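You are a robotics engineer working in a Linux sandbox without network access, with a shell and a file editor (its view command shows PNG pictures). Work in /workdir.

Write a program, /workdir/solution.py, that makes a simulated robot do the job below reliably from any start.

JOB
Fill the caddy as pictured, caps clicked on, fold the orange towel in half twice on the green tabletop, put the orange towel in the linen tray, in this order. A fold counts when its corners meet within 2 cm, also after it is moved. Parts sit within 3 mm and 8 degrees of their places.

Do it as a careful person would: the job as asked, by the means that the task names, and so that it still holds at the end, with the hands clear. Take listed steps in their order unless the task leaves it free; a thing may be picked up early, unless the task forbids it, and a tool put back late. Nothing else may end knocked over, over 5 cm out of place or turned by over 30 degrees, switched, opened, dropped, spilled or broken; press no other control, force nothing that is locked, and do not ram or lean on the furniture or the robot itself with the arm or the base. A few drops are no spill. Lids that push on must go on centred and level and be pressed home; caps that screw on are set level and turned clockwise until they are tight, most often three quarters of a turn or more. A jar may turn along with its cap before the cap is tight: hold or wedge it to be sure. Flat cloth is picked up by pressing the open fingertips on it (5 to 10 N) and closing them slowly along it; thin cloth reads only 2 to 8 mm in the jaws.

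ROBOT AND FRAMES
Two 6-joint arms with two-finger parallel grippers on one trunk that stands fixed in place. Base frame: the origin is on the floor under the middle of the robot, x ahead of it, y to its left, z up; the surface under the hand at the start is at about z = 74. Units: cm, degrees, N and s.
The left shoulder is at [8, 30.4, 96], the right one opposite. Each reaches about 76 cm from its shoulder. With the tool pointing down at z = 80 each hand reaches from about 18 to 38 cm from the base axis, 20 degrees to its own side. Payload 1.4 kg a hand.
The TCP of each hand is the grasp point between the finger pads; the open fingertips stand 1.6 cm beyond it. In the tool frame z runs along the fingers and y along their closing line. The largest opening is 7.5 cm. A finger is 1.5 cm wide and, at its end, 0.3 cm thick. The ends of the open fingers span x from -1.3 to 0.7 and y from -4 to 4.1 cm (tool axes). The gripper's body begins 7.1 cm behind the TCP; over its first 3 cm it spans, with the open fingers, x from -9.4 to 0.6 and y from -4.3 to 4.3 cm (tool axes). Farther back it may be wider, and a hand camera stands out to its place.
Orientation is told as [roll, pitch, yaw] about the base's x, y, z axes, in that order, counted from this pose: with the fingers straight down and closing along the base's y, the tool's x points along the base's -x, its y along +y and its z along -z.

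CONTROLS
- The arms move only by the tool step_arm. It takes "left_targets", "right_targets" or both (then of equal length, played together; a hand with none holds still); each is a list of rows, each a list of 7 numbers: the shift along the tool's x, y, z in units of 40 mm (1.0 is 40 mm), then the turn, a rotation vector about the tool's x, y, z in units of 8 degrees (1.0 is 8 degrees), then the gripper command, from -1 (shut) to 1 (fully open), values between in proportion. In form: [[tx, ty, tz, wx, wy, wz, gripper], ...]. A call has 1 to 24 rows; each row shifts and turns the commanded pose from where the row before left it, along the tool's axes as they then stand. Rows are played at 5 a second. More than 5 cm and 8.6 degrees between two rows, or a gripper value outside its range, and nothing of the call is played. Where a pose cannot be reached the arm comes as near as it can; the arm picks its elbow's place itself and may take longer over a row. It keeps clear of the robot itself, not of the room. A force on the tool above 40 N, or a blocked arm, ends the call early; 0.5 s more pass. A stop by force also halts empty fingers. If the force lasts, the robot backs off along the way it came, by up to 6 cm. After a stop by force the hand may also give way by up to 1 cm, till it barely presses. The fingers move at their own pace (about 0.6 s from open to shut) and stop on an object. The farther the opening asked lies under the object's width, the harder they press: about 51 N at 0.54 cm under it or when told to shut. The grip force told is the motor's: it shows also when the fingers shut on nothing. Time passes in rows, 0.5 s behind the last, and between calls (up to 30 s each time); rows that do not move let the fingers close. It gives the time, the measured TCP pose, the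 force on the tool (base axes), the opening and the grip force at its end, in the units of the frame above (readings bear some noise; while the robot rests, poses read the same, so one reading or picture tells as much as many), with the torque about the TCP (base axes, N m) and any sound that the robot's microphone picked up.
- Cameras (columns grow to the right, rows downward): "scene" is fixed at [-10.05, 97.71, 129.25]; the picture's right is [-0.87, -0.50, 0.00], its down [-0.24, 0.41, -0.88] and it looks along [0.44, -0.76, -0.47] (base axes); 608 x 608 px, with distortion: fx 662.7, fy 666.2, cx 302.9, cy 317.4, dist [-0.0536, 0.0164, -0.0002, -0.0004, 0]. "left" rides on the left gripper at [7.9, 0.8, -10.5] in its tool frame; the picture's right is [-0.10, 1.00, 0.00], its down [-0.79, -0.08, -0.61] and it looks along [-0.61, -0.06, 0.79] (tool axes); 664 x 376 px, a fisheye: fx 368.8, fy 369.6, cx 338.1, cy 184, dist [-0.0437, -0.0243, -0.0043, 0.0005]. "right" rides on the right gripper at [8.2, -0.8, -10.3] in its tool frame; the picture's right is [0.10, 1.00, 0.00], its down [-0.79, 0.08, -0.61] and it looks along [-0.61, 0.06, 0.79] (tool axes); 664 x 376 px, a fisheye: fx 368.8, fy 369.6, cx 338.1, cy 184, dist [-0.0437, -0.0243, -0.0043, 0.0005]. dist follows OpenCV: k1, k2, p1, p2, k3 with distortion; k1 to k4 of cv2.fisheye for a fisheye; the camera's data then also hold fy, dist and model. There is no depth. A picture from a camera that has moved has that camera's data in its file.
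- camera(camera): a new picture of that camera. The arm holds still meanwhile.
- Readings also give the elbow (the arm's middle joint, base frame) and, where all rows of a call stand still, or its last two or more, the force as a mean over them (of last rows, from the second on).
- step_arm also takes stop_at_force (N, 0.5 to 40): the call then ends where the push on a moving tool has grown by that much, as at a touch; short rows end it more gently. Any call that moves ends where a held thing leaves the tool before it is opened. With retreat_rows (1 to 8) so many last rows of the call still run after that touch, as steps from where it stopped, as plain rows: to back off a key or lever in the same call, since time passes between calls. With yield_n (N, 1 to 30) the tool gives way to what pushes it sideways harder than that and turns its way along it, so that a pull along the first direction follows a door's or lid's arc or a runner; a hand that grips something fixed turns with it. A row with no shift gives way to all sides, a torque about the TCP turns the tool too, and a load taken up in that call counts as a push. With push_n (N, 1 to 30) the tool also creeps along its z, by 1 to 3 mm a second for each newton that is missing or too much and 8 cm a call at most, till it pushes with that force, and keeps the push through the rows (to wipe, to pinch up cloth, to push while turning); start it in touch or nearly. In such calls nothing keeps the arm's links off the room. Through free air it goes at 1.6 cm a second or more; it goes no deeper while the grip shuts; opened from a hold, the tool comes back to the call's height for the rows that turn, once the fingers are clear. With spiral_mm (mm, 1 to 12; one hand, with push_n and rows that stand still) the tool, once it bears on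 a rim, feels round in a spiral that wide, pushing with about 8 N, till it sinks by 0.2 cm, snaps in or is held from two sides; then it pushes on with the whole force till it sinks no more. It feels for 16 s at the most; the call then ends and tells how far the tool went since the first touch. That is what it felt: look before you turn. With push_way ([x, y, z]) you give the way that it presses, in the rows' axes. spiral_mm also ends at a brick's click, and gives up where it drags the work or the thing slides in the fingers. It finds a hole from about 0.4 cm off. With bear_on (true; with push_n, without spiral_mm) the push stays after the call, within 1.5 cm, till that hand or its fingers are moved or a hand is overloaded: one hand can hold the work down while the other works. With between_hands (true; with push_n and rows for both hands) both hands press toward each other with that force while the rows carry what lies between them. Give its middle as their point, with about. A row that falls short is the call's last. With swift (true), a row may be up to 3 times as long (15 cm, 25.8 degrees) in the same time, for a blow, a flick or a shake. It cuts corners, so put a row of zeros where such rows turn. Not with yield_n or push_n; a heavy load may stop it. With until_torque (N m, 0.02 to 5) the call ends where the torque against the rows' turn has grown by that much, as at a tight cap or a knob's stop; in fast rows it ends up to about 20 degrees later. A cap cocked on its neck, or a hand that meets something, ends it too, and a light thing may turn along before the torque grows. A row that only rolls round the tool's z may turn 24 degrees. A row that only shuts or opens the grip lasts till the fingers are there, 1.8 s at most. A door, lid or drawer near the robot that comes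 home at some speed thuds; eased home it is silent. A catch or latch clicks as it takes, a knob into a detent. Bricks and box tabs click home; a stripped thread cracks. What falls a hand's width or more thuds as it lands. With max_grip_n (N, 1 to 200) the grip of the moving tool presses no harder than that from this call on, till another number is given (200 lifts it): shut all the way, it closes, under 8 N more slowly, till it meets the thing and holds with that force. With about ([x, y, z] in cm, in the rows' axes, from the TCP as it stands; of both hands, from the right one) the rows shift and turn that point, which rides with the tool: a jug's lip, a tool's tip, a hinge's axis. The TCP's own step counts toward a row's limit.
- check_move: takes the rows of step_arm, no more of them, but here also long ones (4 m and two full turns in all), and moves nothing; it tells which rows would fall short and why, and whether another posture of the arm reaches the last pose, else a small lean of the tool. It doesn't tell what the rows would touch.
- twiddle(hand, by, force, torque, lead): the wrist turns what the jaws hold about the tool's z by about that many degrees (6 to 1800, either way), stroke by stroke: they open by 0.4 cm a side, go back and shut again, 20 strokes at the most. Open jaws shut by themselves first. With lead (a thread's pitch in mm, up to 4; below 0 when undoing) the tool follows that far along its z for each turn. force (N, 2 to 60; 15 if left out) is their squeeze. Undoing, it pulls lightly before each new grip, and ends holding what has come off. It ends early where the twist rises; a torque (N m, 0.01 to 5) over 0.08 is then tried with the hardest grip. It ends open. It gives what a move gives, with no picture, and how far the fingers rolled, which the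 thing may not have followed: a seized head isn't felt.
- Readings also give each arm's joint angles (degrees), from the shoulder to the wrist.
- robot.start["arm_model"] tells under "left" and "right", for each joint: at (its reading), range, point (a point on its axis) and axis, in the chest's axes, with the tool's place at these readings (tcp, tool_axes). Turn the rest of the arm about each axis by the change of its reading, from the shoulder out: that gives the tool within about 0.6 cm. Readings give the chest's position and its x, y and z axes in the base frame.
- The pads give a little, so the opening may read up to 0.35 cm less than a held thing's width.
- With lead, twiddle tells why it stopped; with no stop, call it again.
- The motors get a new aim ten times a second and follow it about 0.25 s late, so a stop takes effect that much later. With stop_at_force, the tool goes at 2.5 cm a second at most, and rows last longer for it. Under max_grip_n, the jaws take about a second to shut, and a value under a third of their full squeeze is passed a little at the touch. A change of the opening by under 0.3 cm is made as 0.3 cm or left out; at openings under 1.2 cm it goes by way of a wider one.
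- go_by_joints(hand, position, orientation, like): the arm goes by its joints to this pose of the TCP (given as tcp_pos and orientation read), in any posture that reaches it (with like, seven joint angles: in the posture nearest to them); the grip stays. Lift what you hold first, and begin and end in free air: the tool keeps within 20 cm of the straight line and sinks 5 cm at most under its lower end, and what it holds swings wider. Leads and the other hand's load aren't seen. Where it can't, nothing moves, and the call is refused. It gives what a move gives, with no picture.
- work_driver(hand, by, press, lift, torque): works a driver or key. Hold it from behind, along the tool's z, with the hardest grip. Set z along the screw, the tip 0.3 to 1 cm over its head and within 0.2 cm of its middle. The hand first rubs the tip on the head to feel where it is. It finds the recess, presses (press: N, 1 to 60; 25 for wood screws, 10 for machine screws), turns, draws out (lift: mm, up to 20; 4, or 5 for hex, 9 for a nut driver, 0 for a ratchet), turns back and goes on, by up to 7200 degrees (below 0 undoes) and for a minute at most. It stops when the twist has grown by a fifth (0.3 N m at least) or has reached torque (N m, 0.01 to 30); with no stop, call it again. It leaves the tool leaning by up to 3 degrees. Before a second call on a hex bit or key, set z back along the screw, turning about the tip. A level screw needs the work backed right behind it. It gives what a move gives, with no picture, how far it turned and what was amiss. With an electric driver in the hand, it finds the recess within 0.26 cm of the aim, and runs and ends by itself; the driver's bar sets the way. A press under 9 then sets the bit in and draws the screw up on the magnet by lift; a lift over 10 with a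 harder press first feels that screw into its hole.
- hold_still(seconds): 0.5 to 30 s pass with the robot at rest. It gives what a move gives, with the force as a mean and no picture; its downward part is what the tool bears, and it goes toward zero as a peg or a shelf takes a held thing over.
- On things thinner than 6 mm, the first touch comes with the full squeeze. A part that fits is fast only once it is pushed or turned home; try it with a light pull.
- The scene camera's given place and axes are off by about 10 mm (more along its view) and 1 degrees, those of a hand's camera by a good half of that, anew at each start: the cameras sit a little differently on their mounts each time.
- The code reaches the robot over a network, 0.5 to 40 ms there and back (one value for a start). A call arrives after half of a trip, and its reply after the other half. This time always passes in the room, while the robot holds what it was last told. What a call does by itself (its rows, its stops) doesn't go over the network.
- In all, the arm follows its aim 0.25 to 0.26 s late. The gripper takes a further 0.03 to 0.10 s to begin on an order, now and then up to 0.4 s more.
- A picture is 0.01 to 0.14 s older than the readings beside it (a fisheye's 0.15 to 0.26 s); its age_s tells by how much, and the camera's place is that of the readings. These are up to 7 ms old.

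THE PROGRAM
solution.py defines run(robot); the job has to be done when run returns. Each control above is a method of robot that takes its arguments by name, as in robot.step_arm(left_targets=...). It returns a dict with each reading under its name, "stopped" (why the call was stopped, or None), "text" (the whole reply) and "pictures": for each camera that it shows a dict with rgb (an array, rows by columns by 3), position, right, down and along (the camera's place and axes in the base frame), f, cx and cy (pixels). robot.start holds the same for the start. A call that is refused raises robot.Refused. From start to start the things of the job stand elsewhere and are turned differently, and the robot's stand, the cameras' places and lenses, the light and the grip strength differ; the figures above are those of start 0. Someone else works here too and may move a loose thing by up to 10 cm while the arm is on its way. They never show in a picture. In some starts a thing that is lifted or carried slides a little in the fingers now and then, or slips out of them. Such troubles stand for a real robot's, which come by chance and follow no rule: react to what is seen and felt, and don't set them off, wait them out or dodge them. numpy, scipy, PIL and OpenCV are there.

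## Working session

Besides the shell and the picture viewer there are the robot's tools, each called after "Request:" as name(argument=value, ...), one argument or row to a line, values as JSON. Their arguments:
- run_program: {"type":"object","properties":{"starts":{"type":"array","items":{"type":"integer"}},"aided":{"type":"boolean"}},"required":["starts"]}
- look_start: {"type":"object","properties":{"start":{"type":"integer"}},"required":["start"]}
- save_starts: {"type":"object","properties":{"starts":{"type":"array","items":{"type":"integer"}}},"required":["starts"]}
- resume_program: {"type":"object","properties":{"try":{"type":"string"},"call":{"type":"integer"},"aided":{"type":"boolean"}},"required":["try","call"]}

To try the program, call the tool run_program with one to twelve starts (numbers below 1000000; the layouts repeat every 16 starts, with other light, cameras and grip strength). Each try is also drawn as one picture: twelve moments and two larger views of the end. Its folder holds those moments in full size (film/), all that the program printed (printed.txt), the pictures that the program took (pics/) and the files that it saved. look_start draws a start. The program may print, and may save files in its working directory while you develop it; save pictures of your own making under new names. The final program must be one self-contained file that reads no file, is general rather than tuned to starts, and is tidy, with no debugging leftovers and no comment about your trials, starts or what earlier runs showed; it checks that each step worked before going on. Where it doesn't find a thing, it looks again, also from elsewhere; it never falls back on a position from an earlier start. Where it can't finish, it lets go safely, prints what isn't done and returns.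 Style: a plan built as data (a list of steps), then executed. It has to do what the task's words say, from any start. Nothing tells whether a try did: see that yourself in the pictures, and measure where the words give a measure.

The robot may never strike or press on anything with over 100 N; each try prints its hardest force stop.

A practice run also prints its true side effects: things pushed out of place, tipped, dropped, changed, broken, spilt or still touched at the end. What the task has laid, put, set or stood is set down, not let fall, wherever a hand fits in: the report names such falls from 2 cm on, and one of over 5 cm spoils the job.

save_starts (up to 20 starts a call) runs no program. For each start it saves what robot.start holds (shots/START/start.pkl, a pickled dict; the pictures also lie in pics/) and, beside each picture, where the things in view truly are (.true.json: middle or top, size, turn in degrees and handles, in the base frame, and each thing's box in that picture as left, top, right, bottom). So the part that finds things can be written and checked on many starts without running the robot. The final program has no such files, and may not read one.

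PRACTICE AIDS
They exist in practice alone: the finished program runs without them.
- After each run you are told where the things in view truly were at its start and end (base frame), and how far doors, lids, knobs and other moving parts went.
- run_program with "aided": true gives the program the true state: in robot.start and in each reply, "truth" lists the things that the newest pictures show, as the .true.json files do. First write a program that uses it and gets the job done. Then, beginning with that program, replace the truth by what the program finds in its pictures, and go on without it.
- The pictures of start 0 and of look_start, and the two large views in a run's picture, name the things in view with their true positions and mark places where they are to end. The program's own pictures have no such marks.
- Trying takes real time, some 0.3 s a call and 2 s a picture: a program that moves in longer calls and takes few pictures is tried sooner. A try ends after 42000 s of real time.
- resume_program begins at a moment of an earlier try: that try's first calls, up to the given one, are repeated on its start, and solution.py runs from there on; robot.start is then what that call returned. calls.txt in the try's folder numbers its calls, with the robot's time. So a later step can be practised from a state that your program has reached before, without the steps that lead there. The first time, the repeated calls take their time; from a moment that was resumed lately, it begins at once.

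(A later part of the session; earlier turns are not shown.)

```bash
cd /workdir && cat src/30_vision.py src/40_scene.py
```

```text
# ---------------------------------------------------------------- pictures

OTHER, TABLE, BLUE, GREEN, PINK, ORANGE, YELLOW, WOOD, PALE, GREY, DARK, UNSEEN = range(12)


class View:
    """A picture with its lens, its pose in the base frame and a colour label for each pixel."""

    def __init__(self, picture):
        self.rgb = np.asarray(picture["rgb"], np.float32)
        self.height, self.width = self.rgb.shape[:2]
        self.focal = vec(picture["f"], picture["fy"])
        self.centre = vec(picture["cx"], picture["cy"])
        self.dist = np.array(picture["dist"], float)
        self.fisheye = picture["model"] == "fisheye"
        self.pose = camera_pose(picture)
        self.labels = self.label_colours()

    def label_colours(self):
        """Colours are judged against the tabletop's, which takes out exposure and colour cast."""
        level = np.log(cv2.GaussianBlur(self.rgb, (0, 0), 0.7) + 8)
        red, blue, bright = level[..., 0] - level[..., 1], level[..., 2] - level[..., 1], level.max(axis=2)
        table = (red < -0.07) & (red > -0.45) & (blue < -0.03) & (blue > -0.45) & (bright > 4.2)
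        usual = (-0.16, -0.21, 5.0)
        if table.sum() > 4000:
            usual = [np.median(channel[table]) for channel in (red, blue, bright)]
        red, blue, bright = red - usual[0], blue - usual[1], bright - usual[2]
        shade = np.minimum(bright, 0)
        labels = np.full(red.shape, OTHER, np.uint8)
        neutral = (red > 0.08) & (red < 0.42) & (blue > -0.16) & (blue < 0.42)
        labels[neutral] = GREY
        labels[neutral & (bright > -0.3)] = PALE
        labels[(bright < -0.55) & (red > -0.05) & (red < 0.5) & (blue > -0.25)] = DARK
        labels[(red < 0.085) & (blue < 0.13) & (blue > -0.6)] = TABLE
        labels[(red > 0.15) & (blue < -0.2)] = WOOD
        labels[(bright < -1.05) | ((bright < -0.7) & (red > 0.085))] = DARK
        labels[(red > 0.1) & (red < 0.62) & (blue < -0.6 + 0.3 * shade)] = YELLOW
        labels[(red > 0.56 - 0.15 * shade) & (blue < 0.08)] = ORANGE
        labels[(red > 0.42 - 0.1 * shade) & (blue > 0.13)] = PINK
        labels[(red < 0.1) & (blue - 0.25 * red > 0.42)] = BLUE
        labels[(red < -0.1) & (blue < -0.1) & (red + blue < -0.42 + 0.65 * shade)] = GREEN
        self.creamy, self.ruddy = bright - 3 * blue, red
        return labels

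    @property
    def eye(self):
        return self.pose[:3, 3]

    def project(self, points):
        """Pixels of base-frame points; those behind or far beside the camera land outside the picture."""
        local = (np.asarray(points, float) - self.eye) @ self.pose[:3, :3]
        radius = np.maximum(np.hypot(local[..., 0], local[..., 1]), 1e-9)
        angle = np.arctan2(radius, local[..., 2])
        k = self.dist
        if self.fisheye:
            a = angle * angle
            spread = np.where(angle < 1.15, angle * (1 + a * (k[0] + a * (k[1] + a * (k[2] + a * k[3])))), 2 * angle)
        else:
            a = np.tan(np.minimum(angle, 1.0)) ** 2
            spread = np.sqrt(a) * (1 + a * (k[0] + a * k[1]))
        return self.centre + self.focal * local[..., :2] * (spread / radius)[..., None]

    def rays(self, pixels):
        flat = (np.asarray(pixels, float) - self.centre) / self.focal
        spread = np.maximum(np.linalg.norm(flat, axis=-1), 1e-9)
        k, guess = self.dist, spread
        for _ in range(12):
            a = guess * guess
            grown = 1 + a * (k[0] + a * (k[1] + (a * (k[2] + a * k[3]) if self.fisheye else 0)))
            guess = np.minimum(spread / grown, 1.25)
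        angle = guess if self.fisheye else np.arctan(guess)
        local = np.concatenate([flat * (np.sin(angle) / spread)[..., None], np.cos(angle)[..., None]], axis=-1)
        return local @ self.pose[:3, :3].T

    def on_level(self, pixels, z):
        rays = self.rays(pixels)
        return self.eye + rays * ((z - self.eye[2]) / np.minimum(rays[..., 2], -1e-3))[..., None]

    def inside(self, pixels, border=0):
        u, v = pixels[..., 0], pixels[..., 1]
        within_lens = np.linalg.norm((pixels - self.centre) / self.focal, axis=-1) < 0.93
        return (u >= border) & (v >= border) & (u <= self.width - 1 - border) & (v <= self.height - 1 - border) & within_lens

    def labels_at(self, pixels):
        u = np.clip(np.rint(pixels[..., 0]), 0, self.width - 1).astype(int)
        v = np.clip(np.rint(pixels[..., 1]), 0, self.height - 1).astype(int)
        return np.where(self.inside(pixels), self.labels[v, u], UNSEEN)

    def cover(self, shape, T, grow=0):
        """The pixels that a shape takes up."""
        mask = np.zeros((self.height, self.width), np.uint8)
        for piece in shape:
            pixels = self.project(apply(T, piece.points))
            if self.inside(pixels, -30).any():
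                cv2.fillConvexPoly(mask, cv2.convexHull(np.rint(pixels).astype(np.int32)), 1)
        kernel = np.ones((2 * abs(grow) + 1,) * 2, np.uint8)
        return (cv2.dilate if grow > 0 else cv2.erode)(mask, kernel) > 0

    def facing(self, solids):
        """The pixels whose rays meet large solids that stand in the base frame."""
        grid = np.stack(np.meshgrid(np.arange(2, self.width, 4), np.arange(2, self.height, 4)), axis=-1)
        met = np.any([np.isfinite(solid.entry(self.eye, self.rays(grid).reshape(-1, 3))) for solid in solids], axis=0)
        return cv2.resize(met.reshape(grid.shape[:2]).astype(np.uint8), (self.width, self.height)) > 0

    def showing(self, colours, labels=None):
        return (colours >> (self.labels if labels is None else labels).astype(int)) & 1 > 0

    def sample(self, image, pixels):
        pixels = pixels.astype(np.float32)
        return cv2.remap(image, pixels[..., 0], pixels[..., 1], cv2.INTER_LINEAR, borderMode=cv2.BORDER_REPLICATE)

    def find_edges(self, pixels, normals, colours, reach, against_dark):
        """Along each normal, how far off the nearest place lies where the wanted colour ends (nan: none)."""
        offsets = np.arange(-reach - 4, reach + 4.01, 0.5)
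        lines = pixels[:, None] + offsets[None, :, None] * normals[:, None]
        labels = self.labels_at(lines)
        own = self.showing(colours[:, None], labels).astype(int)
        unknown = (labels == UNSEEN) | ((labels == DARK) & (own == 0) & (not against_dark))
        middle = np.arange(8, len(offsets) - 8)
        before = sum(own[:, middle - k] for k in (0, 1, 3, 5))
        after = sum(own[:, middle + k] | unknown[:, middle + k] for k in (3, 5, 7))
        ends = (before == 4) & (own[:, middle + 1] == 0) & (after == 0)
        nearest = middle[np.argmin(np.where(ends, np.abs(offsets[middle]), 1e3), axis=1)]
        window = np.arange(-6, 7)
        profile = self.sample(self.rgb, lines)[np.arange(len(pixels))[:, None], nearest[:, None] + window]
        change = profile[:, -2:].mean(axis=1) - profile[:, :2].mean(axis=1)
        slope = np.einsum("nkc,nc->nk", profile[:, 2:] - profile[:, :-2], unit(change))
        weight = np.maximum(slope - 0.4 * slope.max(axis=1, keepdims=True), 0)
        found = offsets[nearest] + 0.5 * (weight @ window[1:-1]) / np.maximum(weight.sum(axis=1), 1e-6)
        found[~ends.any(axis=1) | (np.linalg.norm(change, axis=1) < 12)] = np.nan
        return found, ~unknown[:, len(offsets) // 2 + np.arange(-6, 7, 3)].any(axis=1)


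# ---------------------------------------------------------------- shapes and their outlines

class Piece:
    """A convex solid whose outline shows in the given colours."""

    def __init__(self, corners, colours, spacing=0.3, is_round=False):
        self.corners, self.is_round = np.asarray(corners, float), is_round
        self.low, self.high = self.corners.min(axis=0), self.corners.max(axis=0)
        self.colours = sum(1 << colour for colour in colours)
        hull = ConvexHull(self.corners)
        self.planes = np.unique(hull.equations.round(6), axis=0)
        self.middle = self.corners.mean(axis=0)
        self.radius = np.linalg.norm(self.corners - self.middle, axis=1).max()
        rows = []
        for face, (triangle, neighbours) in enumerate(zip(hull.simplices, hull.neighbors)):
            for k, other in enumerate(neighbours):
                first, second = hull.equations[face, :3], hull.equations[other, :3]
                if other > face and first @ second < 0.9999:
                    a, b = self.corners[np.delete(triangle, k)]
                    count = max(1, round(norm(b - a) / spacing))
                    rows += [(a + (b - a) * (i + 0.5) / count, unit(b - a), first, second) for i in range(count)]
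        self.points, self.tangents, self.first, self.second = np.array(rows).transpose(1, 0, 2)

    def painted(self, *colours):
        piece = copy.copy(self)
        piece.colours = sum(1 << colour for colour in colours)
        return piece

    def moved(self, shift):
        piece = copy.copy(self)
        for name in ("corners", "points", "middle", "low", "high"):
            setattr(piece, name, getattr(self, name) + shift)
        piece.planes = np.column_stack([self.planes[:, :3], self.planes[:, 3] - self.planes[:, :3] @ shift])
        return piece

    def entry(self, eye, rays):
        """Distance at which each ray enters the solid (inf: it misses), in the solid's frame."""
        gap = -(self.planes[:, :3] @ eye + self.planes[:, 3])
        rate = rays @ self.planes[:, :3].T
        reach = gap / np.where(np.abs(rate) < 1e-9, 1e-9, rate)
        enter = np.where(rate < 0, reach, -np.inf).max(axis=1)
        leave = np.where(rate >= 0, reach, np.inf).min(axis=1)
        return np.where((enter < leave) & (leave > 0), enter, np.inf)

    def gap(self, points):
        """Distance of points from the upright column that holds the solid (below 0: inside)."""
        aside, half = np.abs(points - (self.low + self.high) / 2)[:, :2], (self.high - self.low)[:2] / 2
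        over = np.linalg.norm(aside, axis=1, keepdims=True) - half[0] if self.is_round else aside - half
        over = np.column_stack([over, points[:, 2] - self.high[2]])
        return np.linalg.norm(np.maximum(over, 0), axis=1) + np.minimum(over.max(axis=1), 0)


def turned(profile, colours, at=(0, 0), sides=36):
    """A solid of revolution from (radius, height) pairs."""
    angles = np.arange(sides) * 2 * np.pi / sides
    corners = [(at[0] + r * math.cos(a), at[1] + r * math.sin(a), z) for r, z in profile for a in angles]
    return Piece(corners, colours, is_round=True)


def block(size, low, colours, at=(0, 0), rounding=0.0, spacing=0.3):
    signs = np.array([(x, y, z) for x in (-1, 1) for y in (-1, 1) for z in (-1, 1)], float)
    bulge = unit(np.array([(x, y, z) for x in range(3) for y in range(3) for z in range(3) if max(x, y, z) == 2], float))
    corners = (np.array(size) / 2 - rounding + rounding * (bulge if rounding else bulge[:1]))[None] * signs[:, None]
    return Piece(corners.reshape(-1, 3) + (at[0], at[1], low + size[2] / 2), colours, spacing)


def outline(view, shape, T, others=(), whole=False):
    """The visible outline of a shape at pose T: points, their pixels, outward normals and colours."""
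    eye = apply(inverse(T), view.eye)
    solids = [(piece, T) for piece in shape] + [(piece, place) for pieces, place in others for piece in pieces]
    found = []
    for piece in shape:
        if not piece.colours:
            continue
        sight = piece.points - eye
        rim = (np.einsum("ij,ij->i", piece.first, sight) < 0) != (np.einsum("ij,ij->i", piece.second, sight) < 0)
        out = unit(np.cross(piece.tangents[rim], sight[rim]))
        out *= np.sign(np.einsum("ij,ij->i", out, (piece.first + piece.second)[rim]))[:, None]
        points, out, along = apply(T, piece.points[rim]), out @ T[:3, :3].T, piece.tangents[rim] @ T[:3, :3].T
        depth = np.linalg.norm(points - view.eye, axis=1)
        rays = unit(points + out * (2.0 * depth / view.focal[0])[:, None] - view.eye)
        clear = np.ones(len(points), bool)
        for solid, place in solids:
            to_middle = apply(place, solid.middle) - view.eye
            near = np.linalg.norm(np.cross(rays, to_middle), axis=1) < solid.radius
            if solid is not piece and near.any():
                hit = solid.entry(apply(inverse(place), view.eye), rays[near] @ place[:3, :3])
                clear[near] &= np.isinf(hit) if solid.colours & piece.colours or not solid.colours else hit > depth[near] - 0.4
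        found.append((points[clear], out[clear], along[clear], np.full(clear.sum(), piece.colours)))
    points, out, along, colours = (np.concatenate(column) for column in zip(*found))
    pixels = view.project(points)
    normals = unit(view.project(points + 0.01 * along) - pixels)[:, ::-1] * (1, -1)
    normals *= np.sign(np.einsum("ij,ij->i", normals, view.project(points + 0.01 * out) - pixels))[:, None]
    shown = view.inside(pixels, 3) | whole
    return points[shown], pixels[shown], normals[shown], colours[shown]


class Fit:
    """A shape's pose as a picture shows it, with how much of the outline bears it out."""

    def __init__(self, T, information=None, matched=0, share=0.0):
        self.pose, self.matched, self.share = T, matched, share
        self.information = np.zeros((6, 6)) if information is None else information

    def good(self, matched=20, share=0.55):
        return self.matched >= matched and self.share >= share


def stiffness(shift, turn):
    """The weight of a prior from its spreads: cm along, and degrees about, the base's axes."""
    return np.diag(1 / np.r_[np.broadcast_to(shift, 3), np.radians(np.broadcast_to(turn, 3))] ** 2)


def fit_outline(view, shape, start, prior, others=(), reach=12, against_dark=False, centre=None):
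    """Move a shape from its start pose until its outline lies on the picture's colour edges."""
    T, centre = start, start if centre is None else centre
    fit = Fit(start)
    for span in [reach, reach] + [s for s in (24, 12, 6, 6) if s < reach] + [3, 3]:
        points, pixels, normals, colours = outline(view, shape, T, others)
        if len(points) < 6:
            return Fit(start)
        off, visible = view.find_edges(pixels, normals, colours, span, against_dark)
        seen = np.isfinite(off)
        if seen.sum() < 6:
            return Fit(start)
        points, pixels, normals, off = points[seen], pixels[seen], normals[seen], off[seen]
        rate = np.stack([np.einsum("ij,ij->i", view.project(points + 0.01 * axis) - pixels, normals) for axis in np.eye(3)], 1) / 0.01
        J = np.hstack([rate, np.cross(points - T[:3, 3], rate)])
        step, pull = np.zeros(6), prior @ difference(centre, T)
        for width in (span / 2, span / 3, span / 5, span / 5):
            weight = 1 / (1 + ((off - J @ step) / width) ** 2) ** 2 / max(width, 0.8) ** 2
            information = J.T @ (J * weight[:, None])
            step = np.linalg.solve(information + prior, J.T @ (weight * off) + pull)
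        T = nudged(T, step)
        matched = int((np.abs(off - J @ step) < 1.3).sum())
        fit = Fit(T, information, matched, matched / max(matched, visible.sum(), 1))
< truncated lines 270-293 >
...ls, colours = outline(view, shape, pose(middle, turn_z(yaw)), whole=True)
            some = slice(None, None, 1 + len(points) // 48)
            pixels = view.project(points[some] + (places - middle)[:, None])
            inner, outer = (view.labels_at(pixels + sign * max(slack * scale, 2.0) * normals[some]) for sign in (-1, 1))
            seen = (inner != UNSEEN) & (outer != UNSEEN)
            borne = seen & view.showing(colours[some], inner) & ~view.showing(colours[some], outer)
            scores = borne.sum(axis=1) / np.maximum(seen.sum(axis=1), 0.7 * seen.shape[1] + 1e-6)
            found.append((scores.max(), vec(*places[scores.argmax(), :2], yaw)))
    best = []
    for score, spot in sorted(found, key=lambda entry: -entry[0]):
        if score > 0.42 and all(norm((spot - other)[:2]) > 1.5 for other in best):
            best.append(spot)
    return best[:4]
# ---------------------------------------------------------------- where things are

class Scene:
    """A Kalman filter over both arms' errors and the spots of the things on the table."""

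    def __init__(self, rig):
        self.rig, self.things = rig, job_things()
        self.caddy, self.tray = self.things["caddy"], self.things["tray"]
        size = len(Arm.ERRORS)
        self.mean = np.r_[Arm.ERRORS, Arm.ERRORS, np.zeros(3 * len(self.things))]
        self.cov = np.diag(np.r_[Arm.SPREADS, Arm.SPREADS, np.ones(3 * len(self.things))] ** 2)
        for i, arm in enumerate(rig.arms):
            arm.index, arm.errors = np.arange(size) + i * size, self.mean[i * size:(i + 1) * size]
        for i, thing in enumerate(self.things.values()):
            first = 2 * size + 3 * i
            thing.index, thing.spot = np.arange(3) + first, self.mean[first:first + 3]

    def look(self, arm):
        """A new picture from a hand's camera, with that hand's fingers masked."""
        view = View(self.rig.robot.camera(camera=arm.name)["pictures"][arm.name])
        local, kept = arm.index[15:], math.exp(-arm.travelled / 45)
        self.mean[local] *= kept
        self.cov[local] *= kept
        self.cov[:, local] *= kept
        self.cov[local, local] += (1 - kept ** 2) * Arm.SPREADS[15:] ** 2
        view.arm, view.pose, arm.travelled = arm, arm.camera(), 0.0
        fingers = finger_shape(round(max(arm.width, 0.0), 2))
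        if arm.width > 3 and not self.held_by(arm):
            self.measure_fingers(view, fingers)
        robot = view.cover(fingers, arm.pose(), 5) | view.facing(FURNITURE[:1])
        view.labels[robot & view.showing(1 << DARK | 1 << GREY)] = UNSEEN
        view.labels[view.cover(fingers, arm.pose(), 1)] = UNSEEN
        return view

    def held_by(self, arm):
        return [thing for thing in self.things.values() if thing.holder is arm]

    def rates(self, view, where, index):
        """How the pose at which something appears in a picture changes with the state."""
        H, seen = np.zeros((6, len(self.mean))), where()
        for i in np.r_[view.arm.index, index].astype(int):
            self.mean[i] += 0.01
            H[:, i] = difference(view.pose @ inverse(view.arm.camera()) @ where(), seen) / 0.01
            self.mean[i] -= 0.01
        return H

    def correct(self, view, H, spread, step, information):
        """Take in a fitted pose, which lies a step from the expected one."""
        prior = np.linalg.inv(spread)
        gain = self.cov @ H.T @ prior
        self.mean += gain @ step
        self.cov -= gain @ (spread - np.linalg.inv(prior + information)) @ gain.T
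        view.pose = view.arm.camera()

    def measure_fingers(self, view, fingers):
        tool, H = view.arm.pose(), self.rates(view, view.arm.pose, [])
        spread = H @ self.cov @ H.T + np.linalg.inv(stiffness(0.12, 0.5))
        reach = 40 if spread[0, 0] > 0.1 else 10
        fit = fit_outline(view, fingers, tool, np.linalg.inv(spread), reach=reach, against_dark=True)
        if fit.good(35, 0.5):
            self.correct(view, H, spread, difference(fit.pose, tool), fit.information)

    def spread_of(self, view, thing):
        """The rates of a thing's apparent pose, and its covariance."""
        base = thing
        while isinstance(base.holder, Thing):
            base = base.holder
        H = self.rates(view, thing.pose, base.index)
        sight, size = thing.pose()[:3, 3] - view.eye, 2 * max(piece.radius for piece in thing.shape)
        noise = np.linalg.inv(stiffness(0.03, 0.25 + 5 / size) if base is thing else stiffness(0.15, 2.5))
        noise[:3, :3] += np.outer(sight, sight) * (0.004 + 0.001 * norm(sight) / size) ** 2
        return H, H @ self.cov @ H.T + noise

    def around(self, view, thing):
        """The other things that may hide a part of this one."""
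        middle = apply(thing.pose(), (0, 0, thing.height / 2))
        reach = max(piece.radius for piece in thing.shape) + 7
        return [(other.shape, other.pose()) for other in self.things.values() if other.found and other is not thing
                and norm(cross(other.pose()[:3, 3] - middle, unit(middle - view.eye))) < reach + 8 * other.large]

    def forget(self, thing, spot, shift=3.0, turn=15.0):
        """Start a thing's spot afresh."""
        thing.spot[:] = spot
        self.cov[thing.index] = self.cov[:, thing.index] = 0
        self.cov[thing.index, thing.index] = vec(shift, shift, turn) ** 2

    def measure(self, view, thing, start=None, share=0.6):
        """Fit a thing's outline from where it is expected, or from another start. Returns the fit, if it is sound."""
        expected = thing.pose()
        if not view.inside(view.project(apply(expected, (0, 0, thing.height / 2))), -25 - 20 * thing.height - 200 * thing.large):
            return None
        H, spread = self.spread_of(view, thing)
        prior, others = np.linalg.inv(spread), self.around(view, thing)
        fit = fit_outline(view, thing.shape, expected if start is None else start, prior, others,
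                          reach=10, centre=expected)
        step = difference(fit.pose, expected)
        inner = view.cover(thing.shape, fit.pose, -2) & (view.labels != UNSEEN)
        for shape, place in others:
            if norm(place[:3, 3] - view.eye) < norm(expected[:3, 3] - view.eye) + 4 and shape is not CADDY:
                inner &= ~view.cover(shape, place)
        filled = view.showing(thing.colours)[inner].sum() / max(inner.sum(), 1)
        enough = 0.4 * len(outline(view, thing.shape, fit.pose, others, whole=True)[0])
        surprise = step @ prior @ step
        glimpsed = start is None and thing.found and fit.good(30, 0.75) and surprise < 20
        if not (glimpsed or fit.good(max(12, min(enough, 110)), share)) or filled < 0.7 or surprise > 40:
            return None
        self.correct(view, H, spread, step, fit.information)
        return fit

    def find(self, view, thing, roam=0.0):
        """Look for a loose thing where it is expected, then round about. One that was moved gets a new spot."""
        doubt = 0.0
        if thing.found:
            doubt = math.sqrt(np.trace(self.spread_of(view, thing)[1][:2, :2]))
            if doubt < 1.2 and self.measure(view, thing, share=0.7):
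                return True
            centre, reach = thing.spot.copy(), max(roam, 1.5 + 3 * doubt)
        else:
            centre, reach = view.on_level(view.centre, TABLE_Z), 45.0
        old = self.mean.copy(), self.cov.copy()
        spots = self.candidates(view, thing, centre, reach)
        if doubt > 1.2 and thing.large:
            spots += sorted(centre + lattice((-6, 6), (-6, 6), (0, 0), 1.5), key=lambda spot: norm(spot - centre))
        for spot in spots:
            spot[2] = thing.spot[2] + wrap(spot[2] - thing.spot[2], thing.period or 1e-6)
            if thing.found and self.measure(view, thing, on_table(*spot)):
                return True
        for spot in spots if not thing.found or (roam and doubt < 1.2) else []:
            self.forget(thing, spot)
            if self.measure(view, thing, share=0.68):
                thing.put_on(None, None)
                return True
            self.mean[:], self.cov = old[0], old[1].copy()
        thing.hints += [] if thing.found else spots[:2]
        return False

    def in_plain_sight(self, view, thing):
        """Whether nearly all of a thing would show in a picture."""
        points = np.vstack([piece.corners[::5] for piece in thing.shape])
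        eye_level = norm(thing.pose()[:3, 3] - view.eye)
        mask = view.labels == UNSEEN
        for shape, place in self.around(view, thing):
            if norm(place[:3, 3] - view.eye) < eye_level + 3 and shape is not CADDY:
                mask = mask | view.cover(shape, place)
        pixels = view.project(apply(thing.pose(), points))
        hidden = view.sample(mask.astype(np.float32), pixels[None]).ravel() > 0
        return eye_level < 48 and (view.inside(pixels, 4) & ~hidden).mean() > 0.9

    def candidates(self, view, thing, centre, reach):
        if thing is self.tray:
            return search(view, TRAY, centre, reach, np.arange(-90, 90, 8), 0.9)
        if thing is not self.caddy:
            yaws = np.arange(0, thing.period or 1, 10)
            return [spot for spot in search(view, thing.rough, centre, reach, yaws) if self.may_lie_at(spot)]
        rings = [(vec(*RINGS[name]), spot[:2]) for name, colour in COLOURS.items()
                 for spot in search(view, ring_shape(colour), centre, reach + 8, [0], 0.4)]
        pairs = []
        for (a, seen_a), (b, seen_b) in itertools.combinations(rings, 2):
            if norm(a - b) > 1 and abs(norm(seen_a - seen_b) / norm(a - b) - 1) < 0.17:
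                yaw = bearing(seen_a - seen_b) - bearing(a - b)
                pairs.append((-norm(a - b), vec(*((seen_a + seen_b) / 2 - turn_z(yaw)[:2, :2] @ (a + b) / 2), yaw)))
        return [spot for _, spot in sorted(pairs, key=lambda pair: pair[0])][:5]

    def may_lie_at(self, spot):
        """Loose things lie between the robot and the picture board, whose drawings are not to be taken for them."""
        x, y, _ = apply(inverse(self.caddy.pose()), (*spot[:2], TABLE_Z))
        return self.caddy.found and spot[0] > 12 and -34 < x < 8.5 and -50 < y < 30

    def update(self, view, wanted=None):
        """Find or refresh the loose things in a picture: the large ones, then with those masked the small ones."""
        seen, things = set(), list(self.things.values())
        for group in [things[:5]] + [[thing] for thing in things[5:]]:
            for thing in group:
                if thing.holder is None and thing.name != "coin" and (thing is not self.tray or view.arm is self.rig.right):
                    due = thing.found and self.in_plain_sight(view, thing)
                    if self.find(view, thing, 14.0 if due or thing is wanted else 0.0):
                        seen.add(thing)
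                    elif due and self.shows_table(view, thing):
                        thing.lose()
                elif thing.seated and thing.name.endswith("bottle") and self.measure(view, thing, share=0.7):
                    seen.add(thing)
            for thing in group:
                if thing.found:
                    self.mask(view, thing)
        return seen

    def mask(self, view, thing):
        """Blank a thing out of a picture, but for what stands before it."""
        T, own = thing.pose(), np.zeros(view.labels.shape, bool)
        for colours in {piece.colours for piece in thing.shape}:
            own |= view.cover([piece for piece in thing.shape if piece.colours == colours], T, 2) & view.showing(colours or thing.colours)
        for shape, place in self.around(view, thing):
            if norm(place[:3, 3] - view.eye) < norm(T[:3, 3] - view.eye) + 6 * (thing is self.caddy) and shape is not CADDY:
                own &= ~view.cover(shape, place, 3)
        view.labels[own] = UNSEEN

    def glance(self):
        """Take hints of where missing things may be from the room's camera."""
        view = View(self.rig.robot.camera(camera="scene")["pictures"]["scene"])
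        for thing in self.things.values():
            if thing.found:
                self.mask(view, thing)
        for thing in self.things.values():
            if not thing.found and thing.holder is None and thing is not self.tray:
                thing.hints += self.candidates(view, thing, vec(40, 25), 45.0)[:2]

    def shows_table(self, view, thing):
        """Whether there is bare table where a thing should surely be."""
        sure = np.trace(self.spread_of(view, thing)[1][:2, :2]) < 0.5
        return sure and (view.labels[view.cover(thing.shape, thing.pose())] == TABLE).mean() > 0.7

    def refit(self, view, thing, about, prior):
        """The pose of a thing that may be off the table, fitted about one of its points, or None."""
        others, expected = self.around(view, thing), thing.pose()
        if thing.name == "soap":
            view = copy.copy(view)
            white = view.cover(CADDY, self.caddy.pose(), 3) & view.showing(self.things["soap"].colours)
            beside = white & ~view.cover(thing.shape, expected, 10)
            if beside.sum() > 300:
                plain = white & (cv2.blur(view.creamy, (3, 3)) < np.median(view.creamy[beside]) + 0.2)
                view.labels = np.where(plain, OTHER, view.labels)
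            others = [([piece.painted(OTHER) for piece in shape] if shape is CADDY else shape, T) for shape, T in others]
        shape = [piece.moved(-about) for piece in thing.shape]
        if thing.name == "brush":
            shape[1] = shape[1].painted(WOOD, YELLOW, ORANGE, OTHER)
        for reach in (12, 30):
            fit = fit_outline(view, shape, expected @ pose(about), prior, others, reach=reach)
            if fit.good(12, 0.55):
                return fit.pose @ pose(-about)
        return None

    def measure_held(self, view, thing):
        """Refit how a thing sits in the fingers. Returns whether it showed."""
        tool = view.arm.pose()
        axes = np.kron(np.eye(2), tool[:3, :3])
        prior = axes @ stiffness((0.3, 0.1, 0.3), (1.5, 4, 0.7 if thing.period else 2)) @ axes.T
        seen = self.refit(view, thing, apply(inverse(thing.offset), PAD), prior)
        if seen is not None:
            thing.offset = inverse(tool) @ seen
        return seen is not None

    def measure_seated(self, view, thing):
        """Refit how a thing sits on another. Returns whether it showed."""
        if thing.name == "brush":
            wood = view.showing(1 << WOOD | 1 << YELLOW | 1 << ORANGE)
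            inside, around = (wood & view.cover(thing.shape[1:], thing.pose(), grow) for grow in (3, 25))
            return inside.sum() > max(150, 0.9 * around.sum())
        seen = self.refit(view, thing, vec(0, 0, thing.height / 2), stiffness(0.25, 5))
        if seen is not None:
            thing.offset = inverse(thing.holder.pose()) @ seen
        return seen is not None
```

```bash
cd /workdir && cat src/50_reach.py src/70_cloth.py src/75_hands.py
```

```text
# ---------------------------------------------------------------- room for the hand

CRUISE = 90.0


@functools.lru_cache(maxsize=32)
def finger_points(opening):
    points = []
    for z in np.arange(1.65, -6.5, -0.8):
        back = np.interp(-z, (-1.65, 0.62, 2.9, 4.9, 5.6), (-0.75, -2.55, -4.7, -7.7, -9.6))
        thickness = np.interp(-z, (-1.65, 0.62, 3.0, 6.0), (0.3, 0.7, 1.6, 2.4))
        for x in np.linspace(back, 0.55, 2 + int(0.55 - back)):
            outer = opening / 2 + np.interp(x, (back, 0.55), (0.3 + 0.25 * thickness, thickness))
            points += [(x, side * y, z) for side in (1, -1) for y in (opening / 2, outer)]
    return np.array(points)


def clearance(scene, T, opening, between=()):
    """How near the hand at T comes to anything but the table. The fingers may touch what is between them."""
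    body = apply(T, HAND_BODY)
    points = np.vstack([body, apply(T, finger_points(round(opening, 1)))])
    gaps = [from_trunk(points) - 0.5, body[:, 2].min() - TABLE_Z - 0.8]
    if scene.caddy.found:
        local = apply(inverse(scene.caddy.pose()), points)
        gaps.append((0.8 * (7.5 + 0.73 * local[:, 2] - local[:, 0])).min())
    for thing in scene.things.values():
        if thing.found and not isinstance(thing.holder, Arm):
            local = apply(inverse(thing.pose()), body if thing in between else points)
            local = local[np.linalg.norm(local, axis=1) < 18]
            low = 2.1 if thing is scene.caddy else 0.0
            gaps += [piece.gap(local).min() for piece in thing.shape if len(local) and piece.high[2] > low]
    return min(gaps)


def bulk(arm, q):
    """Balls that make up an arm at these joint angles: their middles and radii."""
    T, joints, _ = arm.kin.chain(q)
    hand = apply(T, np.vstack([HAND_BODY, finger_points(5.0)[::4]]))
    links = np.vstack([np.linspace(joints[i], joints[i + 1], count) for i, count in ((2, 9), (3, 3), (4, 3))])
    return np.vstack([hand, links]), np.r_[np.zeros(len(hand)), np.full(len(links), 4.5)]


def apart(arm, T, other, q=None):
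    """How far an arm with its hand at T keeps from the other arm."""
    joints = arm.joints_for(T)
    if joints is None:
        return -math.inf
    (mine, sizes), (theirs, their_sizes) = bulk(arm, joints), bulk(other, other.here if q is None else q)
    return (cdist(mine, theirs) - sizes[:, None] - their_sizes).min()


def facing(arm, point):
    """The hand's most natural yaw at a point."""
    return float(np.clip(0.6 * bearing(point - arm.kin.points[0]), -45, 45))


def in_line_of_sight(scene, eye, point):
    """Whether neither the robot nor a tall thing stands between an eye and a point."""
    rays = unit(point + np.array([(0, 0, 0), (0, 0, TABLE_Z - point[2])]) - eye)
    solids = [(piece, np.eye(4)) for piece in FURNITURE]
    solids += [(piece, thing.pose()) for thing in scene.things.values() if thing.found and thing.height > 5
               and not isinstance(thing.holder, Arm) and norm((thing.pose()[:3, 3] - point)[:2]) > 2 for piece in thing.shape[:3]]
    return all(piece.entry(apply(inverse(T), eye), rays @ T[:3, :3]).min() > norm(point - eye) for piece, T in solids)


def vantage(scene, arm, point, height, pitch=-5.0, yaw=None):
    """A free pose, with the TCP at a height, from which the hand's camera has a point well in view."""
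    yaw = facing(arm, point) if yaw is None else yaw
    choices = itertools.product((0, 15, -15, 30, -30, 50, -50, 75, -75, 100, -100), (0, 10, -10, -20, 20), (25, 18, 32), (0, 4))
    hidden = []
    for turn, lean, angle, rise in sorted(choices, key=lambda c: abs(c[0]) + 1.5 * abs(c[1]) + 2 * abs(c[2] - 25) + 6 * c[3]):
        R = tool_axes(0, pitch + lean, yaw + turn)
        eye, ray = R @ arm.mount[:3, 3], R @ vec(-math.sin(math.radians(angle)), 0, math.cos(math.radians(angle)))
        if ray[2] < -0.3:
            T = pose(point - eye - ray * (point[2] - eye[2] - height - rise) / ray[2], R)
            clear = in_line_of_sight(scene, T[:3, 3] + eye, point)
            if (clear or not hidden) and clearance(scene, T, WIDEST) > 1.5 and arm.reaches(T):
                if clear:
                    return T
                hidden.append(T)
    if not hidden:
        raise Trouble(f"the {arm.name} hand finds no place to look at {point.round()} from")
    return hidden[0]


# A grip: the height of the point taken on the thing, that point in the tool's frame, the jaws' width for each
# turn of the hand against the thing (None: any turn), the squeeze, the room beside the fingers, the best pitch.
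Grip = namedtuple("Grip", "height point widths force room pitch")

# A hold: the hand's poses in the frames of the thing and of its seat, and the jaws' width on it and before.
Hold = namedtuple("Hold", "pick place width opening gaps cost")


def comfort(gap):
    return float(np.interp(gap, (-1, 0, 0.5, 1.5), (-6, -2, -0.4, 0)))


def choose_hold(scene, arm, thing, grip, base, seat, ways_in, shunned=()):
    """How to take a thing and seat it upright, with the most room for the hand at both ends.

    ways_in are the poses, in the seat's frame, that the thing passes on its way there.
    """
    thin, lying = thing.name == "coin", thing.pose()
    between = (thing, thing.holder, None if base is scene.caddy else base)

    def best(at, turn, roll, pitch, opening, tried=()):
        ranked, upright = [], bearing(at[:3, 0])
        for yaw in range(-120, 121, 10) if turn is None else [wrap(upright + turn)]:
            R = tool_axes(roll, pitch, yaw)
            T = pose(apply(at, (0, 0, grip.height)) - R @ grip.point, R)
            gap = clearance(scene, T, opening, between)
            repeats = sum(math.degrees(norm(rotvec(R @ other.T))) < 14 for other in tried)
            hidden = at is lying and not in_line_of_sight(scene, apply(T, arm.mount[:3, 3]) + 3 * UP, at[:3, 3] + UP)
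            cost = abs(wrap(yaw - facing(arm, at[:3, 3]))) / 150 + 0.8 * repeats + 0.5 * hidden - comfort(gap)
            ranked.append((cost, gap, T))
        for cost, gap, T in sorted(ranked, key=lambda entry: entry[0]):
            passed = [shifted(T, 5 * UP)] if at is lying else [at @ way @ inverse(at) @ T for way in ways_in]
            if gap > -0.6 and arm.reaches(T, *passed, margin=3.0):
                least = min(gap, clearance(scene, passed[-1], opening, between))
                return cost + comfort(gap) - comfort(least), least, inverse(at) @ T
        return math.inf, None, None

    def cheapest(entries):
        return min(entries, key=lambda entry: entry[0])

    def taken(turns, width, roll, pitches):
        entries = []
        for room, turn, pitch in itertools.product((grip.room, 0.55 * grip.room), turns, pitches):
            opening = min(WIDEST, width + 2 * room)
            cost, gap, T = best(lying, turn, roll, pitch, opening, shunned)
            entries.append((cost + 0.6 * (grip.room - room) + abs(pitch - grip.pitch) / 120, gap, T, opening))
        return cheapest(entries)

    options, pitches = [], range(30, -51, -5)
    any_way = taken((0, 180), grip.widths[0], 0, pitches) if thin else None
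    for (turn, width), pitch in itertools.product(grip.widths.items(), pitches):
        turns = [None] if turn is None else [turn, turn + 180]
        for roll in range(-12, 13, 3) if thin else (0, 8, -8) if turn else (0,):
            cost, gap, place = cheapest(best(seat, way, roll, pitch, width + 0.5) for way in turns)
            if place is not None:
                pick = any_way or taken(turns, width, roll, [pitch])
                cost += pick[0] + abs(pitch - grip.pitch) / 120 + abs(roll) / 30 + 0.3 * bool(turn)
                options.append((cost, Hold(pick[2], place, width, pick[3], (pick[1], gap), cost)))
    cost, hold = min(options, key=lambda entry: entry[0], default=(math.inf, None))
    return hold if cost < math.inf else None


def free_spots(scene, thing):
    """Places on the table that are easy to reach, the clearest first."""
    others = np.array([other.pose()[:3, 3] for other in scene.things.values() if other.found and other is not thing])
    others = np.vstack([others, apply(scene.caddy.pose(), lattice((-6, 6), (-11, 11), (0, 0), 4))])
    spots = lattice((30, 42), (10, 50), (TABLE_Z, TABLE_Z), 2.0)
    room = np.linalg.norm((spots[:, None] - others)[..., :2], axis=2).min(axis=1)
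    worth = np.minimum(room, 11) - 0.1 * np.linalg.norm(spots - thing.pose()[:3, 3], axis=1)
    return [spots[i] for i in np.argsort(-worth) if scene.may_lie_at(spots[i] + (-3, 3, 0))]
# ---------------------------------------------------------------- the towel in pictures

CLOTH = 0.5
PACE = 0.15

# A corner of the towel's outline: its point, the ways of its two edges (the cloth lies anticlockwise from
# the first), its angle, and how far it is from being a sharp meeting of straight edges.
Corner = namedtuple("Corner", "point edges angle flaw")


def inward(corner):
    return unit(corner.edges[0] + corner.edges[1])


def line_through(points):
    """The middle, direction and scatter of points that lie along a line."""
    middle = points.mean(axis=0)
    _, spread, axes = np.linalg.svd(points - middle, full_matrices=False)
    return middle, axes[0] * np.sign(axes[0] @ (points[-1] - points[0])), spread[1] / math.sqrt(len(points))


def meeting(a, along_a, b, along_b):
    return a + along_a * cross(b - a, along_b)[2] / (cross(along_a, along_b)[2] or 1e-9)


class Silhouette:
    """The towel's outline in a picture, laid on the table: evenly spaced points, anticlockwise from above."""

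    def __init__(self, view, thick=CLOTH):
        self.view = view
        core = cv2.morphologyEx((view.labels == ORANGE).astype(np.uint8), cv2.MORPH_OPEN, np.ones((5, 5), np.uint8))
        rim = (cv2.dilate(core, np.ones((11, 11), np.uint8)) > 0) & (view.ruddy > 0.27) & (view.labels != UNSEEN)
        self.mask, self.loops = np.zeros(core.shape, np.uint8), []
        for contour in cv2.findContours(rim.astype(np.uint8), cv2.RETR_EXTERNAL, cv2.CHAIN_APPROX_NONE)[0]:
            if cv2.contourArea(contour) > 250:
                self.trace(contour, thick)

    def trace(self, contour, thick):
        view, pixels = self.view, contour[:, 0].astype(float)
        smooth = ndimage.gaussian_filter1d(pixels, 2.0, axis=0, mode="wrap")
        normals = unit(np.roll(smooth, -1, axis=0) - np.roll(smooth, 1, axis=0))[:, ::-1] * (-1, 1)
        pixels = ndimage.gaussian_filter1d(pixels, 0.8, axis=0, mode="wrap") + 0.3 * normals
        foot = view.on_level(pixels, TABLE_Z)
        if np.median(foot[:, 0]) > 85 or np.median(np.abs(foot[:, 1])) > 75:
            return
        cv2.fillPoly(self.mask, [contour], 1)
        beyond = np.array([view.labels_at(pixels + reach * normals) for reach in (3, 6, 9)])
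        free = (beyond != UNSEEN).all(axis=0) & view.showing(1 << TABLE | 1 << DARK, beyond).any(axis=0)
        ground = view.on_level(smooth, TABLE_Z)
        out = cross(np.roll(ground, -1, axis=0) - np.roll(ground, 1, axis=0), UP[None])
        turned_away = np.einsum("ij,ij->i", out, foot - view.eye) > 0
        points = view.on_level(pixels, TABLE_Z + thick * ndimage.uniform_filter1d(turned_away * 1.0, 3, mode="wrap"))
        points[:, 2] = TABLE_Z
        run = np.r_[0, np.cumsum(np.minimum(np.linalg.norm(np.diff(points, axis=0), axis=1), 3.0))]
        even = np.arange(0, run[-1], PACE)
        self.loops.append((np.column_stack([np.interp(even, run, axis) for axis in points.T]), np.interp(even, run, free) > 0.99))

    def border(self):
        """The points at which the towel meets the bare table."""
        return np.vstack([np.zeros((0, 3))] + [points[free] for points, free in self.loops])

    def covers(self, points):
        """For points on the table: 1 where the towel shows, 0 where something else does, nan where nothing does."""
        pixels = self.view.project(points)
        shown = self.view.sample(self.mask, pixels.reshape(1, -1, 2)).reshape(pixels.shape[:-1])
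        return np.where(self.view.labels_at(pixels) == UNSEEN, np.nan, shown)

    def straights(self, least=4.0, bent=0.45):
        """The straight stretches of the border, each as its two ends in anticlockwise order."""
        found = []
        for points, free in self.loops:
            bends = cv2.approxPolyDP(points[:, None, :2].astype(np.float32), bent, True)[:, 0]
            cuts = np.union1d(cdist(bends, points[:, :2]).argmin(axis=1), np.flatnonzero(free != np.roll(free, 1)))
            for first, last in zip(cuts, np.r_[cuts[1:], cuts[0] + len(points)]):
                stretch = np.arange(first, last + 1) % len(points)
                if len(stretch) * PACE >= least and free[stretch[1:-1]].all():
                    middle, along, _ = line_through(points[stretch[2:-2]])
                    found.append(middle + np.outer((points[stretch[[0, -1]]] - middle) @ along, along))
        return found

    def corners(self, reach=3.0):
        """Where two straight edges meet at about a right angle, the plainest first."""
        found, far = [], round(reach / PACE)
        for points, free in self.loops:
            if len(points) < 4 * far:
                continue
            ahead, behind = (unit(np.roll(points, -k, axis=0) - points) for k in (far // 2, -far // 2))
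            bend = np.degrees(np.arctan2(cross(ahead, behind)[:, 2], np.einsum("ij,ij->i", ahead, behind))) % 360
            for i in np.flatnonzero((bend == ndimage.minimum_filter1d(bend, far, mode="wrap")) & (bend < 135)):
                sides = [np.arange(i + 3 * way, i + far * way, way) % len(points) for way in (1, -1)]
                sides = [side[:np.argmin(np.r_[free[side], False])] for side in sides]
                if min(map(len, sides)) > 0.45 * far and free[i]:
                    (a, first, rough_a), (b, second, rough_b) = (line_through(points[side]) for side in sides)
                    point, angle = meeting(a, first, b, second), (bearing(second) - bearing(first)) % 360
                    blunt = np.linalg.norm(points[np.arange(i - 4, i + 5) % len(points)] - point, axis=1).min()
                    flaw = blunt + 4 * (rough_a + rough_b) + abs(angle - 90) / 60
                    found.append(Corner(point, np.array([first, second]), angle, flaw))
        return sorted(found, key=lambda corner: corner.flaw)


class Footprint:
    """The part of the table that the towel covers, as far as several pictures agree on it."""

    GRID = lattice((10, 85), (-70, 35), (TABLE_Z + 0.3,) * 2, 0.5).reshape(211, 151, 3)

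    def __init__(self, silhouettes):
        votes = np.array([silhouette.covers(self.GRID) for silhouette in silhouettes])
        parts, count = ndimage.label(ndimage.binary_opening((votes == 1).any(axis=0) & ~(votes == 0).any(axis=0)))
        self.mask = parts == 1 + np.argmax(np.bincount(parts.ravel(), minlength=2)[1:])
        self.points = self.GRID[self.mask] * (1, 1, 0) + TABLE_Z * UP
        self.area = 0.25 * len(self.points)
        if self.area < 60:
            raise Trouble("the towel does not show")
        self.middle = self.points.mean(axis=0)

    def ends(self):
        """The two points that lie farthest apart."""
        hull = self.points[ConvexHull(self.points[:, :2]).vertices]
        return hull[list(np.unravel_index(cdist(hull, hull).argmax(), (len(hull),) * 2))]

    def outward(self, point):
        """The way out of the towel at a point of its outline."""
        return unit(level(point) - self.points[np.linalg.norm(self.points - level(point), axis=1) < 7].mean(axis=0))
# ---------------------------------------------------------------- hands on cloth

TIP = vec(-0.12, 0.0, 1.65)
PRESS = 6.0
STANDBY = {"left": (27, 30, 98, 0, -20), "right": (28, -36, 98, 0, 10)}

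# A pinch: where the finger on the cloth stands, the way to the other finger, how far off that one starts,
# the hand's yaw and pitch, and the number of layers to take.
Pinch = namedtuple("Pinch", "point out opening yaw pitch layers")


def level(point, z=TABLE_Z):
    return vec(point[0], point[1], z)


def hand_at(tip, yaw, roll=0.0, pitch=0.0):
    """The hand with its fingertips at a point, rolled about a level line along its yaw."""
    R = tool_axes(roll, 0, yaw) @ TOOL_DOWN @ tool_axes(0, pitch, 0)
    return pose(vec(*tip) - R @ TIP, R)


def tip_of(arm):
    return apply(arm.pose(), TIP)


def leant_out(arm, T, margin=3.0):
    """A pose leant about the fingertips, away from the shoulder, as far as the arm needs to reach it."""
    tip = T @ pose(TIP)
    axis = cross(unit((tip[:3, 3] - arm.kin.points[0]) * (1, 1, 0)), UP)
    for lean in (*range(0, 80, 2), *range(-2, -30, -2)):
        leant = nudged(tip, np.r_[0, 0, 0, math.radians(lean) * axis]) @ pose(-TIP)
        if arm.reaches(leant, margin=margin):
            return leant
    raise Trouble(f"the {arm.name} hand cannot reach {tip[:3, 3].round(1)}")


class Hands:
    """Moves the two hands past each other, and pinches up cloth."""

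    def __init__(self, rig, scene):
        self.rig, self.scene = rig, scene

    def other(self, arm):
        return self.rig.left if arm is self.rig.right else self.rig.right

    def steer(self, goals, step=2.5, **options):
        """Take the fingertips on straight lines through lists of poses."""
        poses = {arm: [arm.pose()] for arm in goals}
        for ends in zip(*goals.values()):
            ends = {arm: leant_out(arm, T, 2.0) for arm, T in zip(goals, ends)}
            count = max(steps_between(poses[arm][-1], T, step) for arm, T in ends.items())
            for arm, T in ends.items():
                A, B = poses[arm][-1] @ pose(TIP), T @ pose(TIP)
                poses[arm] += [leant_out(arm, blend(A, B, (i + 1) / count) @ pose(-TIP), 0.5) for i in range(count)]
        paths = {arm: arm.along(poses[arm][1:]) for arm in goals}
        arm = next(iter(goals))
        theirs = paths.get(self.other(arm), itertools.repeat(None))
        gap = min(apart(arm, T, self.other(arm), q) for T, q in zip(poses[arm][1:], theirs))
        if gap < 2:
            note("APART", gap)
        if gap < 0:
            raise Trouble("the hands would meet")
        self.rig.play(paths, **options)

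    def stand_by(self, arm):
        self.rig.travel(arm, station(*STANDBY[arm.name]), 93.0, WIDEST)

    @staticmethod
    def pinching(pinch, width):
        """The hand in a pinch, at a width of its jaws. It is rolled so that the outer finger is on the table."""
        side = np.sign(heading(pinch.yaw + 90) @ pinch.out)
        slope = 0.44 * pinch.layers / max(width, 4.4)
        middle = pinch.point + (pinch.out * math.sqrt(1 - slope ** 2) + UP * slope) * width / 2
        return hand_at(middle, pinch.yaw, -side * math.degrees(math.asin(slope)), pinch.pitch)

    def plan(self, arm, point, out, opening, yaws=None, pitch=-15, layers=1):
        """The most comfortable pinch that the hand has room for, or None."""
        yaws = sorted((wrap(bearing(out) + turn) for turn in (90, -90)), key=lambda yaw: abs(yaw - facing(arm, point))) if yaws is None else yaws
        for yaw, lean in itertools.product(yaws, (0, -5, -10, 5, -15, 10, -20, 15, -25, 20, -30, 25, 30, 35, 40)):
            pinch = Pinch(level(point), out, opening, yaw, pitch + lean, layers)
            wide, shut = self.pinching(pinch, opening), self.pinching(pinch, 0.0)
            poses = wide, shut, shifted(wide, 4 * UP)
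            if (arm.reaches(*poses) and clearance(self.scene, wide, opening) > 0.7
                    and min(apart(arm, T, self.other(arm)) for T in poses) > 1.0):
                return pinch
        return None

    def hover(self, arm, pinch, height):
        """Come in from the hand's own side, to a height above a pinch."""
        T = shifted(self.pinching(pinch, pinch.opening), height * UP)
        aside = unit((tip_of(arm) - T[:3, 3]) * (1, 1, 0)) * min(5.0, norm((tip_of(arm) - T[:3, 3])[:2]))
        self.steer({arm: [shifted(T, aside + 3 * UP), T]}, 3.0, opening=pinch.opening, rest=2)

    def pinch(self, pinches):
        """Pin the cloth with one finger and sweep its edge up with the other. Returns whether all hands hold."""
        rig = self.rig
        rig.play({arm: arm.line(self.pinching(pinch, pinch.opening), 0.7) for arm, pinch in pinches.items()})
        rig.play({arm: [arm.goal] * 2 for arm in pinches}, push=-PRESS * UP, rest=1, max_grip_n=200)
        for _ in range(4):
            opening = max(arm.opening for arm in pinches)
            shares = np.linspace(1, 0, 2 + int(opening / 0.45))[1:]
            try:
                rig.play({arm: arm.along([self.pinching(pinch, share * arm.opening) for share in shares])
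                          for arm, pinch in pinches.items()}, 0.0, -PRESS * UP, rest=2)
                break
            except Stopped:
                for arm in pinches:
                    note("STOP", arm.name, arm.force, arm.width, tip_of(arm))
                    arm.adrift, arm.opening = False, arm.width
        w = [arm.width for arm in pinches]
        rig.play({arm: [arm.goal] + arm.line(shifted(self.pinching(pinch, 0.0), 2 * UP), 0.7, arm.goal)
                  for arm, pinch in pinches.items()}, rest=1)
        note("pinched", [(arm.name, pinch.point[:2], round(pinch.yaw), pinch.pitch, arm.width) for arm, pinch in pinches.items()], w)
        return all(map(self.holds, pinches))

    def let_go(self, pinches):
        """Open as the pinches were shut, so that the inner fingers stay put and the edges fall flat. Then rise."""
        widths = np.linspace(0, WIDEST, 11)[1:]
        self.rig.play({arm: arm.along([leant_out(arm, self.pinching(pinch, width), 0.5) for width in widths])
                       for arm, pinch in pinches.items()}, widths[-1], rest=4)
        self.steer({arm: [shifted(arm.pose(), 3 * UP)] for arm in pinches}, 1.0, rest=2)

    @staticmethod
    def holds(arm):
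        return arm.opening < 0.1 and 0.12 < arm.width < 3.5
```

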